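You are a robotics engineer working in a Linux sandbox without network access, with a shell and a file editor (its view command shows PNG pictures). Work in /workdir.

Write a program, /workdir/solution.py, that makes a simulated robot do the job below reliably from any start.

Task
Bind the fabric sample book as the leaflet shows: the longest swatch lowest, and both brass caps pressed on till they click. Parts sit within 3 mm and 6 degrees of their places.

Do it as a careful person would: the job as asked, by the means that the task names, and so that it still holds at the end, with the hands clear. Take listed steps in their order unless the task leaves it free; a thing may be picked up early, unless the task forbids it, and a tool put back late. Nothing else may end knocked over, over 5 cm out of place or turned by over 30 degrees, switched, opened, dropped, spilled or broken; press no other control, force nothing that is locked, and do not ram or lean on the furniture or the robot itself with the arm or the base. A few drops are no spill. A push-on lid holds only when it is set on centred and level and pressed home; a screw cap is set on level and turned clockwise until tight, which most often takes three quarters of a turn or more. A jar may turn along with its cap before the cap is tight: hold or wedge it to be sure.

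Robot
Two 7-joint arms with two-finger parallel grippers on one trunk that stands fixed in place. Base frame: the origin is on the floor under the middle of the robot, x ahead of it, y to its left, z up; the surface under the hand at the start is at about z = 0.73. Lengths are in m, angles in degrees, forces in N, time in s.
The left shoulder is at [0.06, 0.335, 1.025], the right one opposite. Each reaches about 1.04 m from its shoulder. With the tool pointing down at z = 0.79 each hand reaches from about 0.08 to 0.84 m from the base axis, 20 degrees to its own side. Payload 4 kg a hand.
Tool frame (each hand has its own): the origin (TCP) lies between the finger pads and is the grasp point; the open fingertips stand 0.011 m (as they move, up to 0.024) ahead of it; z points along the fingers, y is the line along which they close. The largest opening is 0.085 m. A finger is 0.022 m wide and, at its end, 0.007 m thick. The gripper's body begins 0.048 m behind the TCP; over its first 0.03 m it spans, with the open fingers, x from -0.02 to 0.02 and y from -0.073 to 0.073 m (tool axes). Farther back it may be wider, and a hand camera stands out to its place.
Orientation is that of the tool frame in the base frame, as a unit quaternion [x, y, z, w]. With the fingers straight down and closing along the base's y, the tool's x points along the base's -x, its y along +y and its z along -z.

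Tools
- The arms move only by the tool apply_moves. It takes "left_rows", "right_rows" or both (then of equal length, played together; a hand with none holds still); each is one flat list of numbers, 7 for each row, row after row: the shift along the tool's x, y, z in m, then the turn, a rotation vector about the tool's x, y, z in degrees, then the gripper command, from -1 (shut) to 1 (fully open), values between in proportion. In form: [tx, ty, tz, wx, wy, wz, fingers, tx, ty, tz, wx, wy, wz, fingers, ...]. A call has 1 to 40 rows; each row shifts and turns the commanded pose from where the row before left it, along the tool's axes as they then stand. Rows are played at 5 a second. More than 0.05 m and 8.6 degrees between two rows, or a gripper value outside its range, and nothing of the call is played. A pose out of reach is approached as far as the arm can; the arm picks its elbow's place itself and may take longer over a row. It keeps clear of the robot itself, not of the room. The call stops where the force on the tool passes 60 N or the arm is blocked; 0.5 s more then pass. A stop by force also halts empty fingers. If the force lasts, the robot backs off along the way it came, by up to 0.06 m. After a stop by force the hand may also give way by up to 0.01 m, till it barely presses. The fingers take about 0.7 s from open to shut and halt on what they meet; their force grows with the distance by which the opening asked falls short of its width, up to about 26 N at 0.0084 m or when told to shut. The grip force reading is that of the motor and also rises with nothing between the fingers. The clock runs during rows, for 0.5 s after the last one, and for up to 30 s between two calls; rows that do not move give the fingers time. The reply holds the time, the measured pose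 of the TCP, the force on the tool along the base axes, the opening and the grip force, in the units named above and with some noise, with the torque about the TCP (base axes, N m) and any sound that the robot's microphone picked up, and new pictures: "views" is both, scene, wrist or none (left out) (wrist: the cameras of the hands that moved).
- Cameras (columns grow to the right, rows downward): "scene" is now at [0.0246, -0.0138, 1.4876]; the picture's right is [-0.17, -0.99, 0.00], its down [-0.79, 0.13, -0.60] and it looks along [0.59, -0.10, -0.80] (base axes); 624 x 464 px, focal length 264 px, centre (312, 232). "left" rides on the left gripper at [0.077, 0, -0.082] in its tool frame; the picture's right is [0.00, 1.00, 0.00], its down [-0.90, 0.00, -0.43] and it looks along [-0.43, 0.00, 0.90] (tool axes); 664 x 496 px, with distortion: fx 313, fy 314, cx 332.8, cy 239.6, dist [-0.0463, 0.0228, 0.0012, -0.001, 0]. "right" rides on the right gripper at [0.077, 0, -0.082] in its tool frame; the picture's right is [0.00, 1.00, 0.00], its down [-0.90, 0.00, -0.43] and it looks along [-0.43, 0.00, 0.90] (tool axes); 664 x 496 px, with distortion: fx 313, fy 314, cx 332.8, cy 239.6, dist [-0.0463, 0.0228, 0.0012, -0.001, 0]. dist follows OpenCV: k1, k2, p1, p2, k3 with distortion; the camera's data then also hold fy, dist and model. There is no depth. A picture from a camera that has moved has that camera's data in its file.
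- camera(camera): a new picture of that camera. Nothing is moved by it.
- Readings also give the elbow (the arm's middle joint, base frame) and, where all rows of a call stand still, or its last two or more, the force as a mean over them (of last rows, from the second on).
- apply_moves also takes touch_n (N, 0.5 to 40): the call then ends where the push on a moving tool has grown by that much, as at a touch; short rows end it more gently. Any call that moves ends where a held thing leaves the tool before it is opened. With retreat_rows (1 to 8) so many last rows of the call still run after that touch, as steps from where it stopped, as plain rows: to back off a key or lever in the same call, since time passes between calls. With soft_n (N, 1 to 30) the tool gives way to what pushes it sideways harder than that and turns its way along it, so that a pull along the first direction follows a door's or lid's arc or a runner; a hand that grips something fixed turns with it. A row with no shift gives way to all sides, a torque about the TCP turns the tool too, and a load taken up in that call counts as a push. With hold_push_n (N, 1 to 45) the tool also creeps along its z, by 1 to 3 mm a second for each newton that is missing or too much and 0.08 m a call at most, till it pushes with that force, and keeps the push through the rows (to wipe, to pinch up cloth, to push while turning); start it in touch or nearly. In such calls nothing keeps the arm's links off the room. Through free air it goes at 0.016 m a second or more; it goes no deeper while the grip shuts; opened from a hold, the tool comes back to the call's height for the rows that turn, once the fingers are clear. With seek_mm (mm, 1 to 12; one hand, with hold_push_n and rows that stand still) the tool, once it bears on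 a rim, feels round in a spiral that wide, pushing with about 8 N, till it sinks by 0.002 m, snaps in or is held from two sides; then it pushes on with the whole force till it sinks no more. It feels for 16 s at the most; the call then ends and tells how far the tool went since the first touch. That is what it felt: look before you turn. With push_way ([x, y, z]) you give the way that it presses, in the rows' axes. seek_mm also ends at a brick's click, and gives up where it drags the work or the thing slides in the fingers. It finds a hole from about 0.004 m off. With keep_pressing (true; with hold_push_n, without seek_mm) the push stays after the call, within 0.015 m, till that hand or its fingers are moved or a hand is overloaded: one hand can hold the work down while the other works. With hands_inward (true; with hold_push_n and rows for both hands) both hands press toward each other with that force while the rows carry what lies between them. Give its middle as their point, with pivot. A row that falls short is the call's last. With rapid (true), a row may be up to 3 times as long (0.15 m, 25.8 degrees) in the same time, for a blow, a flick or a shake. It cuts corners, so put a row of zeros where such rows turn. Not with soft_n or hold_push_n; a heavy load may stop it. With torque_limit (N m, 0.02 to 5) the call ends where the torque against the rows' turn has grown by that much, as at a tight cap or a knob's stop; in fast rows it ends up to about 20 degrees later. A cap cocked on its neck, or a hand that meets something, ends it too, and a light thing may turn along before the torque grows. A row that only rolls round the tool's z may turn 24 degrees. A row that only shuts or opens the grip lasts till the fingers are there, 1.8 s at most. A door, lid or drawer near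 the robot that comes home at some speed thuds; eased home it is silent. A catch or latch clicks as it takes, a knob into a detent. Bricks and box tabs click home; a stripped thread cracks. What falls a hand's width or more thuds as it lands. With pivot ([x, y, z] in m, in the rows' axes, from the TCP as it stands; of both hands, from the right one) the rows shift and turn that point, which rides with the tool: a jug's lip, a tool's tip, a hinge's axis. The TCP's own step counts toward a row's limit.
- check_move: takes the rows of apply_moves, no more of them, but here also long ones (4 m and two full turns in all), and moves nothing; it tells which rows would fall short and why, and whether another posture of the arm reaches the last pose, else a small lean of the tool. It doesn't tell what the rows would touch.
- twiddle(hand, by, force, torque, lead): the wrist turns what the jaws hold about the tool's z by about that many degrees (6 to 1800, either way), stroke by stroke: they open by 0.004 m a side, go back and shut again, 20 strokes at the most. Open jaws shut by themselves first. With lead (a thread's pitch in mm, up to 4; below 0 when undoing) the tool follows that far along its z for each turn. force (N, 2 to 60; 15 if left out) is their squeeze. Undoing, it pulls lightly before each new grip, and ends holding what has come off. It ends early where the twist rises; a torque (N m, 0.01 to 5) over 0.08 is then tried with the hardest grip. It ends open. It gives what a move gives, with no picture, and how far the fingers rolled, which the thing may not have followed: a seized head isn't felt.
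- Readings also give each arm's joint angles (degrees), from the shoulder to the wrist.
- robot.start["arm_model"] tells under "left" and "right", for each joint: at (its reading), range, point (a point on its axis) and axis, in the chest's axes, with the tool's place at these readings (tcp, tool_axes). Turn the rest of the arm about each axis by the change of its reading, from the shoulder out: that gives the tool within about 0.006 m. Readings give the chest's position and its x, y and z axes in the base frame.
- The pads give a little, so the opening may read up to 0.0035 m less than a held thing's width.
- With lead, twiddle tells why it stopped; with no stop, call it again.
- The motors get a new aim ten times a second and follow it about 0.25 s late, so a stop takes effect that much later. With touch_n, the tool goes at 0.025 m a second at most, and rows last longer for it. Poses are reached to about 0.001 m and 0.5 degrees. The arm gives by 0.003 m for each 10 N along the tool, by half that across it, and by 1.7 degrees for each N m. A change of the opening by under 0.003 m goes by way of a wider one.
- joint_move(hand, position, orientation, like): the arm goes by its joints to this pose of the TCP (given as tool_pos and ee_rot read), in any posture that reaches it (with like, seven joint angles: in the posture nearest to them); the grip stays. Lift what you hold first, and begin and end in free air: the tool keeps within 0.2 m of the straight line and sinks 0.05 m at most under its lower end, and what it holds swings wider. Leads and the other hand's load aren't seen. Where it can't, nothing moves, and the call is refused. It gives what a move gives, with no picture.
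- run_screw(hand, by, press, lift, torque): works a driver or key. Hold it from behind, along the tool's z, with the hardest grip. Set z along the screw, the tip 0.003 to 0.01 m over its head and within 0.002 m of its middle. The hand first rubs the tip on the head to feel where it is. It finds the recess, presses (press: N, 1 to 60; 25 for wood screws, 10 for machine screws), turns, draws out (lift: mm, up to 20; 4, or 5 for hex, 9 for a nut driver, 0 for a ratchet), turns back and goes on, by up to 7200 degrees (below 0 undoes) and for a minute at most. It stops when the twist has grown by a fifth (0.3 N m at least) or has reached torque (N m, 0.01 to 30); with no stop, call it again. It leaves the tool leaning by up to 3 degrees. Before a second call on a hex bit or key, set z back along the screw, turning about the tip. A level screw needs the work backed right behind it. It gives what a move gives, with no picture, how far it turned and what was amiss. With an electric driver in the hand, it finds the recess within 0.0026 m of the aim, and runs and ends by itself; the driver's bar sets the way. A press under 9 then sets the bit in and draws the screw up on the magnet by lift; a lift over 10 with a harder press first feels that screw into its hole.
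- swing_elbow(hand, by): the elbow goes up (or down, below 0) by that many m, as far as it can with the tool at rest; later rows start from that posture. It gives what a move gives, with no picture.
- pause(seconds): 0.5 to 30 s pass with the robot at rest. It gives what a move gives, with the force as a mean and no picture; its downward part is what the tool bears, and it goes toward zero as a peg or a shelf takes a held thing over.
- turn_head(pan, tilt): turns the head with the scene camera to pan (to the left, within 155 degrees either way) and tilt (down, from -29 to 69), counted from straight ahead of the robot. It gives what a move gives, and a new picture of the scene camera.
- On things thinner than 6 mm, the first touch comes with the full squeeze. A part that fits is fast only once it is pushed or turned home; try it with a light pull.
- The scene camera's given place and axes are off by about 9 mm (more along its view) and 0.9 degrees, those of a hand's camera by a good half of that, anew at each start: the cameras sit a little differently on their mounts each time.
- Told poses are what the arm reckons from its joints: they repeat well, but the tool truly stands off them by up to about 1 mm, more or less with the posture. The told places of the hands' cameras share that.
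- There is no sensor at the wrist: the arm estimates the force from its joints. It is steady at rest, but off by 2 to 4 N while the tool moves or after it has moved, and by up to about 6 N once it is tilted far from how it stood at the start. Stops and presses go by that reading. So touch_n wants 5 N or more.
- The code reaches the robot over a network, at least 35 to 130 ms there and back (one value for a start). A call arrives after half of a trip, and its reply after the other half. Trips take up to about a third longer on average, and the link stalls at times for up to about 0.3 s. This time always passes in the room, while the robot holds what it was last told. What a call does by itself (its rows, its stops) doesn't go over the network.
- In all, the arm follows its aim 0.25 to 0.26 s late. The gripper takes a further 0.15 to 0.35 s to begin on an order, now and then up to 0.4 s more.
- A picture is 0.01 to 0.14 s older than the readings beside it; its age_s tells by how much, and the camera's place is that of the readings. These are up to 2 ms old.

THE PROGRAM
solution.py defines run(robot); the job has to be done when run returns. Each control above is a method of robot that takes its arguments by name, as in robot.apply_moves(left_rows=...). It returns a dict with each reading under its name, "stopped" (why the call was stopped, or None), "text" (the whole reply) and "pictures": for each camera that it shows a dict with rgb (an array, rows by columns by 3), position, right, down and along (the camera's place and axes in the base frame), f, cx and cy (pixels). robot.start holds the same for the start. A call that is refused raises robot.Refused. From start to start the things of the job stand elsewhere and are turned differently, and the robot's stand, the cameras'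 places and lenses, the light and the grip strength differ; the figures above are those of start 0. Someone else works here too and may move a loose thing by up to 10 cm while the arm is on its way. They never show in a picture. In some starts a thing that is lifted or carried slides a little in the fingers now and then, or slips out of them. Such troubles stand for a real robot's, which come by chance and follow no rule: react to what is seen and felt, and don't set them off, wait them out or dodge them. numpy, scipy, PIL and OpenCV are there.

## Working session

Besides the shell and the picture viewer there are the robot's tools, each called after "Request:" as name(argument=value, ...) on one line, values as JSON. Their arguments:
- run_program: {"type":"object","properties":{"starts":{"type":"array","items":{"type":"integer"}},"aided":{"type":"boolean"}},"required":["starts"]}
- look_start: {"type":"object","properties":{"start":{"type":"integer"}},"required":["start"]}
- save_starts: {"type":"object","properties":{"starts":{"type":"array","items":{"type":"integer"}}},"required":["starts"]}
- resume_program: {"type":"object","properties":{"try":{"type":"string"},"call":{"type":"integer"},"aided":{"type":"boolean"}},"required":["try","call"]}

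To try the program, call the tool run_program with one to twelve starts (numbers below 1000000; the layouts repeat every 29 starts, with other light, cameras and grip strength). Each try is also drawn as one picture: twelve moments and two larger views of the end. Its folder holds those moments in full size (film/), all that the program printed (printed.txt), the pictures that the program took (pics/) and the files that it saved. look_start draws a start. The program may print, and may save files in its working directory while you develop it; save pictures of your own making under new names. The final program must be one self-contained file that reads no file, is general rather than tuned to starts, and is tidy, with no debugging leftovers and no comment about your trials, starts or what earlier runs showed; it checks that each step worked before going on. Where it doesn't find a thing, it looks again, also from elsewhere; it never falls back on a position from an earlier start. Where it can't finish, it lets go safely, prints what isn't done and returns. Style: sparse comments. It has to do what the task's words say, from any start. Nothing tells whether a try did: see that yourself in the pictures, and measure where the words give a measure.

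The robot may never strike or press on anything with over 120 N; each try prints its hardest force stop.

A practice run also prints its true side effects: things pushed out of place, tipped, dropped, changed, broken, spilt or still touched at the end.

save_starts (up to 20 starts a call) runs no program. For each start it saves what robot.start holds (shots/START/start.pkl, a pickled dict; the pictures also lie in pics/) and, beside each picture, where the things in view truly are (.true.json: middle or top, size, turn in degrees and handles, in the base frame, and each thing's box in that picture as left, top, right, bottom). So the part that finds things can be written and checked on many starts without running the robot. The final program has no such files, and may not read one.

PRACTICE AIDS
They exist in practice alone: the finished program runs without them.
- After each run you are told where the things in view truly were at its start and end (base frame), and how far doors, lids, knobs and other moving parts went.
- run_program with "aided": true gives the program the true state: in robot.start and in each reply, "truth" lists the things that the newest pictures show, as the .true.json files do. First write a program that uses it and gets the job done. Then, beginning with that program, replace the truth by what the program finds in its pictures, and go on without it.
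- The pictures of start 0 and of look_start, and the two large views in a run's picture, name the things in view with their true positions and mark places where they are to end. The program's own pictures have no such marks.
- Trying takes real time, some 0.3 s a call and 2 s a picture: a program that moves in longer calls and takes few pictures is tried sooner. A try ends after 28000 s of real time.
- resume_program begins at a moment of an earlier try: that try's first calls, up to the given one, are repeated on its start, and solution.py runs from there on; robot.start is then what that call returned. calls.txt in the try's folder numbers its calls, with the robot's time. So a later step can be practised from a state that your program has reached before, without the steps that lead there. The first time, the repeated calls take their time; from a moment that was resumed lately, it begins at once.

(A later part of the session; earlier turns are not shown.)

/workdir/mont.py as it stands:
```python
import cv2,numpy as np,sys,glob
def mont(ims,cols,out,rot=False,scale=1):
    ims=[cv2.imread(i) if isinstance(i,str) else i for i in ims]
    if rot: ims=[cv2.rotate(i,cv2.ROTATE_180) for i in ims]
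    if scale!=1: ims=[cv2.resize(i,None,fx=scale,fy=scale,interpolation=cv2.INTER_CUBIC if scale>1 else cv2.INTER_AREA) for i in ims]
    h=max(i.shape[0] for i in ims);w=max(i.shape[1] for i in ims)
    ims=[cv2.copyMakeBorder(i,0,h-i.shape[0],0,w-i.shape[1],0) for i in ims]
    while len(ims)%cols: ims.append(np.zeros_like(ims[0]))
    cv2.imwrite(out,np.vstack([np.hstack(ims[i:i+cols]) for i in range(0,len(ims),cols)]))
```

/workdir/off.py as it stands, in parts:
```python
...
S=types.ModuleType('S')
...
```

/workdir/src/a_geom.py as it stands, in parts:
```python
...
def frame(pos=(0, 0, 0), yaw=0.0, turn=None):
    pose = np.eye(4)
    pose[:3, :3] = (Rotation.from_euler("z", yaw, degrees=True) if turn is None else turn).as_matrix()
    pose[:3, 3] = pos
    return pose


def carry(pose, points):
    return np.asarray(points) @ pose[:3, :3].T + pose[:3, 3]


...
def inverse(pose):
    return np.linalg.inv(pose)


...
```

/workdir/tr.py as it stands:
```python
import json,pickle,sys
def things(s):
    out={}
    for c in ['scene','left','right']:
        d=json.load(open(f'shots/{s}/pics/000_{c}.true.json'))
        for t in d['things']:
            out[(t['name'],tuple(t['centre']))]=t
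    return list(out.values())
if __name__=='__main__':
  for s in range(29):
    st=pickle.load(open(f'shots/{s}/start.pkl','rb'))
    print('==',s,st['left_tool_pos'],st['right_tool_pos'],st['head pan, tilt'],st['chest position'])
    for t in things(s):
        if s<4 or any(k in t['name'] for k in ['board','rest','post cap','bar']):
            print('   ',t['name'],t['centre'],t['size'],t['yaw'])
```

View /workdir/v/b.png

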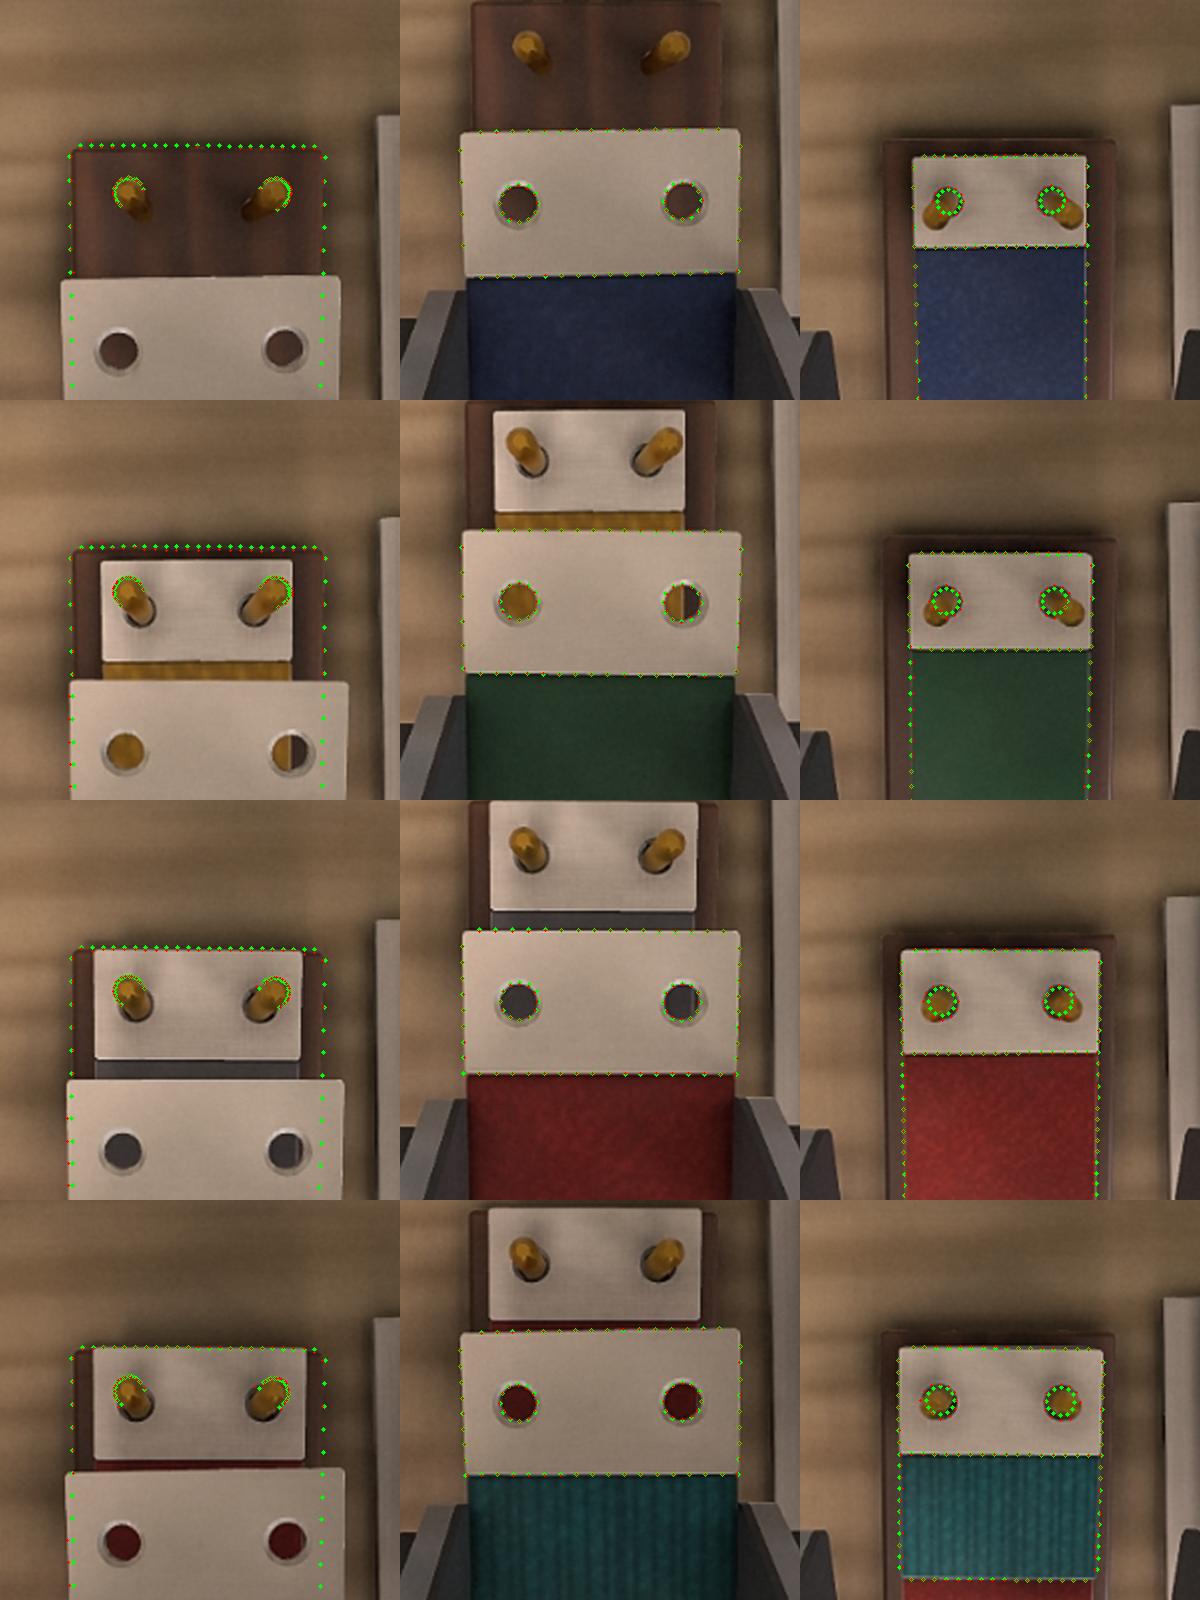

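```bash
cd /workdir && python - <<'E'
from off import *
np.set_printoptions(precision=3,suppress=True)
T=things(4)
for t in T:
    if 'swatch' not in t['name']: print(t['name'],t['centre'],t['size'],t['yaw'],t.get('foot_top_z'))
st=pickle.load(open('shots/4/start.pkl','rb'))
print(st.keys())
for h in('left','right'): print([j['range'] for j in st['arm_model'][h]['joints']] if 'joints' in st['arm_model'][h] else st['arm_model'][h].keys())
D={}
for s in range(29):
    T=things(s)
    for c in T:
        if 'post cap' in c['name']:
            for t in T:
                if t is c: continue
                P=S.frame(t['centre'],t['yaw']); l=np.abs(S.carry(S.inverse(P),c['centre'])[:2])-np.array(t['size'][:2])/2
                D.setdefault(t['name'],[]).append((round(float(np.linalg.norm(np.maximum(l,0))),3),s))
for k,a in D.items(): print(k,sorted(a)[:4])
P=np.array([pickle.load(open(f'shots/{s}/start.pkl','rb'))[h+'_tool_pos'] for s in range(29) for h in('left','right')]).reshape(29,2,3)
print(P.min(0),P.max(0))
E
grep -m3 -n "" runs/008_start0/calls.txt | cut -c1-200; ls runs/008_start0 | head -30
```

```text
sample book back board [0.642, 0.002, 0.76] [0.07, 0.176, 0.06] -90.0 [0.73, 0.79]
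sample book clamp bar [0.62, 0.094, 0.746] [0.058, 0.028, 0.008] -86.0 [0.742, 0.75]
brass post cap [0.59, -0.253, 0.736] [0.015, 0.015, 0.013] 13.0 [0.73, 0.743]
brass post cap [0.654, -0.254, 0.736] [0.015, 0.015, 0.013] -112.0 [0.73, 0.743]
ribbed card rest [0.587, 0.13, 0.736] [0.128, 0.3, 0.012] -86.0 [0.73, 0.742]
ribbed card rest [0.621, -0.113, 0.736] [0.128, 0.3, 0.012] -90.0 [0.73, 0.742]
black screw foot [0.665, -0.435, 0.841] [0.032, 0.032, 0.018] -90.0 [0.832, 0.85]
brass leg ferrule [0.665, -0.435, 0.826] [0.026, 0.025, 0.01] -90.0 [0.821, 0.831]
white leg bead [0.665, -0.435, 0.815] [0.034, 0.032, 0.012] -90.0 [0.809, 0.821]
dict_keys(['stopped', 'text', 'clock', 'left_tool_pos', 'left_ee_rot', 'left_force', 'left_ft_torque', 'left_gripper_width', 'left_finger_force', 'left_joint angles', 'left_elbow', 'right_tool_pos', 'right_ee_rot', 'right_force', 'right_ft_torque', 'right_gripper_width', 'right_finger_force', 'right_joint angles', 'right_elbow', 'chest position', 'chest axes', 'head pan, tilt', 'pictures', 'arm_model'])
dict_keys(['at', 'range', 'point', 'axis', 'slides', 'tcp', 'tool_axes'])
dict_keys(['at', 'range', 'point', 'axis', 'slides', 'tcp', 'tool_axes'])
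sample book back board [(0.032, 22), (0.035, 17), (0.036, 13), (0.038, 5)]
blue twill swatch [(0.063, 22), (0.065, 9), (0.074, 7), (0.09, 13)]
yellow tweed swatch [(0.028, 2), (0.028, 20), (0.05, 25), (0.075, 9)]
green velvet swatch [(0.034, 11), (0.037, 8), (0.037, 10), (0.038, 0)]
pink linen swatch [(0.028, 17), (0.034, 14), (0.036, 23), (0.04, 27)]
grey wool swatch [(0.027, 16), (0.028, 9), (0.032, 25), (0.035, 27)]
red canvas swatch [(0.041, 21), (0.05, 8), (0.052, 6), (0.075, 20)]
teal corduroy swatch [(0.033, 7), (0.035, 22), (0.043, 13), (0.052, 11)]
sample book clamp bar [(0.1, 2), (0.1, 20), (0.11, 1), (0.116, 12)]
brass post cap [(0.025, 27), (0.026, 26), (0.027, 26), (0.027, 27)]
ribbed card rest [(0.026, 16), (0.027, 2), (0.027, 9), (0.027, 17)]
black screw foot [(0.165, 4), (0.166, 16), (0.176, 4), (0.18, 6)]
grey leg baluster [(0.183, 19), (0.2, 21), (0.206, 15), (0.21, 22)]
dark leg collar [(0.182, 19), (0.199, 21), (0.224, 19), (0.26, 0)]
brass leg ferrule [(0.168, 4), (0.171, 16), (0.18, 4), (0.184, 6)]
new beech bobbin [(0.153, 16), (0.305, 5), (0.32, 1), (0.324, 3)]
white leg bead [(0.164, 4), (0.175, 4), (0.179, 6), (0.186, 8)]
split grey bobbin [(0.196, 21), (0.462, 21)]
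[[ 0.453  0.076  0.973]
 [ 0.42  -0.342  0.969]] [[ 0.555  0.34   1.071]
 [ 0.534 -0.089  1.074]]
1:1 3.0 s apply_moves
2:2 6.0 s apply_moves
3:3 8.9 s apply_moves
calls.txt
film
film.png
left_0.pkl
left_1.pkl
left_2.pkl
left_3.pkl
left_4.pkl
left_5.pkl
pics
printed.txt
right_0.pkl
right_1.pkl
right_2.pkl
right_3.pkl
right_4.pkl
right_5.pkl
solution.py
```

```bash
cd /workdir && python - <<'E'
from off import *
np.set_printoptions(precision=3,suppress=True,linewidth=200)
st=pickle.load(open('shots/4/start.pkl','rb'))
for h in('left','right'):
    for k,v in st['arm_model'][h].items(): print(h,k,np.array(v).tolist())
print(st['chest position'],st['chest axes'])
for s in range(29):
    T=things(s); b=[t for t in T if 'board' in t['name']][0]
    print(s,b['centre'][:2],b['yaw']+90,[t['centre'][:2] for t in T if 'post cap' in t['name']],[(t['centre'][:2],t['size']) for t in T if 'new beech' in t['name']], pickle.load(open(f'shots/{s}/start.pkl','rb'))['chest position'])
E
```

```text
left at [-6.88, 26.74, -37.64, 79.02, 16.22, 79.65, 149.3]
left range [[-175.0, 175.0], [-126.0, 126.0], [-175.0, 175.0], [2.0, 145.0], [-175.0, 175.0], [-117.0, 117.0], [-175.0, 175.0]]
left point [[0.06, 0.33, -0.1284], [0.0594, 0.3353, 0.0], [0.1526, 0.353, 0.1879], [0.2437, 0.3589, 0.3775], [0.4172, 0.2489, 0.3418], [0.5067, 0.1956, 0.3228], [0.5067, 0.1955, 0.1554]]
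left axis [[0.0, 0.0, -1.0], [-0.1198, 0.9928, 0.0], [0.4467, 0.0539, 0.8931], [0.4466, 0.8515, -0.2747], [0.8462, -0.5017, -0.1796], [0.51, 0.8602, 0.0001], [0.0001, 0.0, -1.0]]
left slides [False, False, False, False, False, False, False]
left tcp [0.5067, 0.1955, 0.0133]
left tool_axes [[-1.0, -0.0005, -0.0001], [-0.0005, 1.0, 0.0], [0.0001, 0.0, -1.0]]
right at [-15.98, 16.31, -49.34, 88.18, 12.14, 81.2, 145.81]
right range [[-175.0, 175.0], [-126.0, 126.0], [-175.0, 175.0], [2.0, 145.0], [-175.0, 175.0], [-117.0, 117.0], [-175.0, 175.0]]
right point [[0.06, -0.33, -0.1284], [0.0585, -0.3352, 0.0], [0.1136, -0.3576, 0.2019], [0.167, -0.3686, 0.4052], [0.3342, -0.2477, 0.3748], [0.4208, -0.1889, 0.3586], [0.4203, -0.1879, 0.1912]]
right axis [[0.0, 0.0, 1.0], [0.2754, 0.9613, 0.0], [-0.27, 0.0773, -0.9598], [-0.5206, 0.8268, 0.213], [-0.8182, -0.5544, 0.1524], [-0.5602, 0.8283, 0.0053], [0.0026, -0.0047, 1.0]]
right slides [False, False, False, False, False, False, False]
right tcp [0.4199, -0.1873, 0.0491]
right tool_axes [[-1.0, 0.0021, 0.0026], [0.0021, 1.0, 0.0047], [-0.0026, 0.0047, -1.0]]
[0.0001, -0.0002, 1.0247] [[1.0, 0.0, 0.0], [0.0, 1.0, 0.0], [0.0, 0.0, 1.0]]
0 [0.692, -0.048] 0.0 [[0.475, 0.095], [0.514, -0.276]] [] [-0.0001, 0.0, 1.0248]
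1 [0.616, -0.065] -1.0 [[0.481, -0.086], [0.759, -0.01]] [([0.725, -0.355], [0.05, 0.048, 0.025])] [0.0, 0.0001, 1.0249]
2 [0.67, -0.061] 0.0 [[0.596, 0.167], [0.497, -0.058]] [] [0.0001, 0.0002, 1.0248]
3 [0.659, 0.052] -1.0 [[0.439, 0.003], [0.521, 0.039]] [([0.725, -0.255], [0.05, 0.048, 0.025])] [0.0, 0.0, 1.0247]
4 [0.642, 0.002] 0.0 [[0.59, -0.253], [0.654, -0.254]] [] [0.0001, -0.0002, 1.0247]
5 [0.649, -0.046] 5.0 [[0.522, -0.083], [0.521, -0.012]] [([0.725, -0.355], [0.05, 0.048, 0.025])] [-0.0001, -0.0001, 1.0247]
6 [0.642, 0.052] 0.0 [[0.692, -0.189], [0.434, 0.088]] [] [0.0001, -0.0, 1.0246]
7 [0.721, 0.105] 4.0 [[0.485, 0.245], [0.581, 0.061]] [] [0.0, 0.0, 1.0248]
8 [0.633, -0.106] -1.0 [[0.674, -0.337], [0.476, -0.324]] [] [0.0001, 0.0, 1.0249]
9 [0.671, -0.082] 5.0 [[0.549, 0.169], [0.535, -0.106]] [] [0.0, -0.0001, 1.0248]
10 [0.621, 0.098] 181.0 [[0.767, 0.129], [0.531, -0.121]] [] [0.0001, -0.0001, 1.0247]
11 [0.661, 0.062] 0.0 [[0.527, -0.171], [0.49, -0.003]] [] [-0.0002, -0.0001, 1.0249]
12 [0.706, 0.041] 5.0 [[0.577, 0.059], [0.512, -0.183]] [] [0.0, 0.0002, 1.0249]
13 [0.647, 0.091] 0.0 [[0.474, 0.116], [0.523, 0.082]] [] [-0.0001, 0.0002, 1.0248]
14 [0.73, -0.018] 13.0 [[0.53, 0.031], [0.493, 0.003]] [] [0.0001, -0.0001, 1.0249]
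15 [0.719, 0.067] -2.0 [[0.642, -0.186], [0.54, 0.077]] [] [0.0001, 0.0, 1.0247]
16 [0.611, -0.051] 0.0 [[0.498, -0.337], [0.459, 0.171]] [([0.675, -0.355], [0.05, 0.048, 0.025])] [-0.0002, -0.0001, 1.0247]
17 [0.642, -0.014] -10.0 [[0.479, 0.027], [0.521, 0.01]] [] [-0.0, 0.0001, 1.0248]
18 [0.682, 0.112] 3.0 [[0.565, -0.121], [0.483, 0.129]] [] [0.0, -0.0, 1.0247]
19 [0.741, 0.054] -1.0 [[0.618, -0.198], [0.56, -0.184]] [] [-0.0, -0.0001, 1.0249]
20 [0.635, 0.001] 0.0 [[0.762, -0.239], [0.636, 0.219]] [] [0.0, 0.0001, 1.0249]
21 [0.642, -0.048] 0.0 [[0.461, -0.034], [0.739, -0.271]] [] [-0.0002, 0.0001, 1.0248]
22 [0.642, 0.052] 0.0 [[0.522, 0.029], [0.504, -0.209]] [] [-0.0001, 0.0002, 1.025]
23 [0.706, 0.052] -3.0 [[0.522, 0.053], [0.562, 0.079]] [([0.775, -0.255], [0.05, 0.048, 0.025])] [0.0, -0.0, 1.0247]
24 [0.579, -0.056] -2.0 [[0.444, -0.072], [0.398, -0.027]] [] [-0.0001, -0.0001, 1.0248]
25 [0.564, 0.038] -5.0 [[0.486, 0.177], [0.637, 0.271]] [] [-0.0001, -0.0, 1.0247]
26 [0.696, -0.057] 5.0 [[0.554, -0.082], [0.54, -0.048]] [] [-0.0, 0.0, 1.0248]
27 [0.643, 0.064] 2.0 [[0.442, 0.179], [0.445, 0.214]] [([0.725, -0.255], [0.05, 0.048, 0.025])] [-0.0001, -0.0, 1.0246]
28 [0.63, -0.046] 0.0 [[0.464, -0.038], [0.391, 0.139]] [([0.675, -0.355], [0.05, 0.048, 0.025])] [0.0, -0.0001, 1.0248]
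```

View /workdir/shots/4/pics/000_right.png

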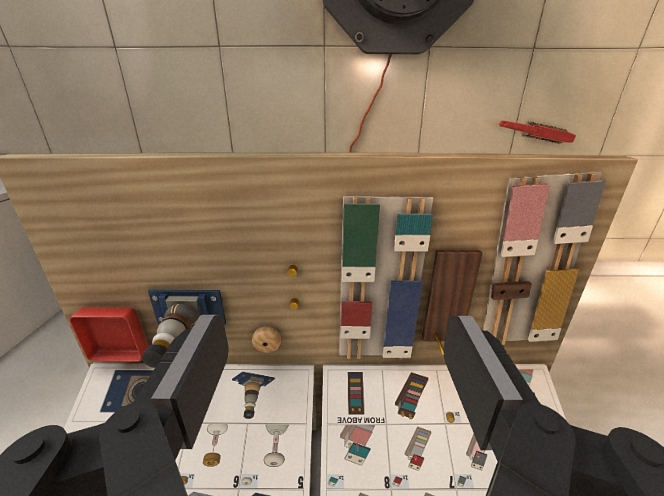

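```bash
cd /workdir && grep -n -i -B12 -A6 "heard" runs/008_start0/printed.txt | cut -c1-260 | head -60; grep -m1 dict_keys runs/008_start0/printed.txt | cut -c1-700; grep -h -o "t_n[^']*\|touch[^']*" runs/00*/printed.txt | sort | uniq -c | sort -rn | head -5
```

```text
41-left go [ 0.7559 -0.034   0.8138] err [ 0.1  0.5 -0.2] [ 0.15 -0.04 -0.21] F [-2.8, -0.4, -0.4] w 0.0148 26.1  t 211.7 []
42-left go [ 0.7559 -0.034   0.8128] err [-0.1  0.6 -0.3] [ 0.13  0.08 -0.09] F [-2.8, -2.8, -0.8] w 0.0148 25.9  t 212.9 []
43-left go [ 0.7559 -0.034   0.8118] err [-0.   0.5  0.3] [ 0.04 -0.15 -0.23] F [-0.4, -3.2, -1.3] w 0.0148 25.5  t 214.1 []
44-left go [ 0.7559 -0.034   0.8108] err [-0.   0.5  1.2] [ 0.04 -0.15 -0.23] F [-1.1, -2.4, -1.0] w 0.0148 25.6  t 215.2 []
45-left go [ 0.7559 -0.034   0.8098] err [0.1 0.4 2.2] [ 0.04 -0.17 -0.23] F [-2.2, -0.9, -0.1] w 0.0148 26.0  t 216.4 []
46-left go [ 0.7559 -0.034   0.8088] err [0.3 0.3 3.2] [ 0.04 -0.17 -0.23] F [-3.0, -0.6, 2.3] w 0.0148 25.9  t 217.6 []
47-left go [ 0.7559 -0.034   0.8078] err [0.4 0.3 4.2] [ 0.04 -0.17 -0.23] F [-3.5, 0.7, 2.3] w 0.0148 26.3  t 218.8 []
48-left go [ 0.7559 -0.034   0.8068] err [0.5 0.3 5.1] [ 0.04 -0.17 -0.23] F [-4.6, 1.1, 3.4] w 0.0148 25.6  t 219.9 []
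49-left go [ 0.7559 -0.034   0.8058] err [0.6 0.3 6.1] [ 0.04 -0.28 -0.23] F [-5.8, 1.5, 4.7] w 0.0148 25.8  t 221.1 []
50-left go [ 0.7559 -0.034   0.8048] err [0.7 0.3 7. ] [ 0.04 -0.28 -0.23] F [-5.8, 1.6, 6.2] w 0.0148 25.6  t 222.3 []
51-left go [ 0.7559 -0.034   0.8038] err [0.7 0.2 8. ] [ 0.04 -0.28 -0.23] F [-6.2, 1.6, 6.5] w 0.0148 25.2  t 223.5 []
52-left go [ 0.7559 -0.034   0.8028] err [0.7 0.2 9. ] [ 0.04 -0.51 -0.23] F [-4.2, 0.6, 8.8] w 0.0148 25.6  t 224.7 []
53:left go [ 0.7559 -0.034   0.8018] err [0.5 0.5 8.8] [ 0.02 -0.51 -0.11] F [-5.3, 1.0, 9.1] w 0.0148 26.0  t 225.8 ['heard: snap']
54-left go [ 0.7559 -0.034   0.8008] err [0.9 0.5 9.8] [ 0.02 -0.39 -0.11] F [-5.9, 1.8, 10.0] w 0.0148 26.1  t 227.0 []
55-left go [ 0.7559 -0.034   0.7998] err [ 0.8  0.5 10.7] [-0.09 -0.51 -0.13] F [-5.5, 1.1, 10.2] w 0.0148 25.8  t 228.2 []
56-left go [ 0.7559 -0.034   0.7988] err [ 1.   0.3 11. ] [-0.09 -0.51 -0.13] F [-7.3, 1.3, 11.1] w 0.0148 25.7  t 229.4 []
57-left go [ 0.7559 -0.034   0.7978] err [ 1.2  0.3 11.3] [-0.09 -0.62 -0.13] F [-6.0, 0.7, 11.1] w 0.0148 26.0  t 230.6 []
58-left go [ 0.7559 -0.034   0.7978] err [ 1.1  0.3 11. ] [ 0.02 -0.62 -0.11] F [-2.6, -0.3, -1.6] w 0.0236 0.0  t 232.2 []
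59-left go [ 0.7559 -0.034   0.83  ] err [-0.   0.2  0.4] [ 0.02 -0.15 -0.11] F [0.2, -0.5, -0.6] w 0.0236 0.0  t 233.6 []
--
102-right go [ 0.7559 -0.064   0.8138] err [ 0.4 -0.4  0.2] [-0.34 -0.15 -0.06] F [-0.1, -1.0, 1.3] w 0.0148 25.9  t 260.9 []
103-right go [ 0.7559 -0.064   0.8128] err [ 0.4 -0.4  1.1] [-0.34 -0.15 -0.06] F [-0.6, -0.8, 1.2] w 0.0148 25.2  t 262.0 []
104-right go [ 0.7559 -0.064   0.8118] err [ 0.4 -0.5  1.3] [-0.34 -0.15 -0.06] F [0.0, -0.7, 1.2] w 0.0148 25.3  t 263.2 []
105-right go [ 0.7559 -0.064   0.8108] err [ 0.7 -0.3  1.7] [-0.34 -0.15 -0.06] F [0.1, -0.3, 1.9] w 0.0148 25.6  t 264.4 []
106-right go [ 0.7559 -0.064   0.8098] err [ 0.7 -0.3  2.6] [-0.34 -0.17 -0.06] F [0.0, -0.5, 3.3] w 0.0148 25.9  t 265.6 []
107-right go [ 0.7559 -0.064   0.8088] err [ 0.8 -0.2  3.5] [-0.34 -0.17 -0.06] F [0.0, -0.5, 4.7] w 0.0148 25.9  t 266.8 []
108-right go [ 0.7559 -0.064   0.8078] err [ 1.  -0.1  4.5] [-0.34 -0.28 -0.06] F [-0.5, -0.8, 5.7] w 0.0148 25.9  t 267.9 []
109-right go [ 0.7559 -0.064   0.8068] err [ 1.2 -0.1  5.5] [-0.34 -0.28 -0.06] F [-1.6, -1.1, 6.9] w 0.0148 25.7  t 269.1 []
110-right go [ 0.7559 -0.064   0.8058] err [ 1.2 -0.1  6.4] [-0.32 -0.39 -0.17] F [-0.9, -1.0, 7.5] w 0.0148 26.3  t 270.3 []
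111-right go [ 0.7559 -0.064   0.8048] err [ 1.2 -0.1  7.4] [-0.32 -0.51 -0.17] F [-1.3, -1.4, 8.6] w 0.0148 26.0  t 271.4 []
112-right go [ 0.7559 -0.064   0.8038] err [ 1.2 -0.1  8.3] [-0.32 -0.51 -0.17] F [-2.1, -1.7, 9.9] w 0.0148 25.5  t 272.6 []
113-right go [ 0.7559 -0.064   0.8028] err [ 1.1 -0.3  9.2] [-0.32 -0.51 -0.17] F [-2.5, -1.8, 10.9] w 0.0148 26.4  t 273.8 []
114:right go [ 0.7559 -0.064   0.8018] err [ 1.1 -0.5  9.2] [-0.23 -0.39 -0.04] F [-4.0, -2.6, 11.4] w 0.0148 25.7  t 275.0 ['heard: snap']
115-right go [ 0.7559 -0.064   0.8008] err [ 1.  -0.5 10.2] [-0.34 -0.62 -0.06] F [-3.6, -3.0, 12.1] w 0.0148 26.2  t 276.2 []
116-right go [ 0.7559 -0.064   0.7998] err [ 1.5 -0.4 10.9] [-0.23 -0.51 -0.04] F [-4.8, -3.1, 12.6] w 0.0148 25.7  t 277.4 []
117-right go [ 0.7559 -0.064   0.7988] err [ 1.3 -0.2 11.5] [-0.23 -0.62 -0.04] F [-4.2, -2.8, 12.7] w 0.0148 25.7  t 278.6 []
118-right go [ 0.7559 -0.064   0.7978] err [ 1.8 -0.2 11.3] [-0.23 -0.73 -0.04] F [-3.8, -2.7, 12.5] w 0.0148 25.8  t 279.8 []
119-right go [ 0.7559 -0.064   0.7978] err [ 1.7 -0.5 11. ] [-0.25 -0.62  0.07] F [-0.5, -0.6, -0.3] w 0.0236 0.1  t 281.4 []
120-right go [ 0.7559 -0.064   0.83  ] err [ 0.3 -0.2  1.7] [-0.11 -0.17 -0.02] F [-1.1, 0.1, 0.0] w 0.0236 0.2  t 282.8 []
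head pan, tilt: [-9.7, 53.1] dict_keys(['stopped', 'text', 'clock', 'left_tool_pos', 'left_ee_rot', 'left_force', 'left_mean force', 'left_ft_torque', 'left_gripper_width', 'left_finger_force', 'left_joint angles', 'left_elbow', 'right_tool_pos', 'right_ee_rot', 'right_force', 'right_mean force', 'right_ft_torque', 'right_gripper_width', 'right_finger_force', 'right_joint angles', 'right_elbow', "left joints allow a turn about the tool's z of", 'chest position', 'chest axes', 'head pan, tilt', 'truth', 'pictures'])
```

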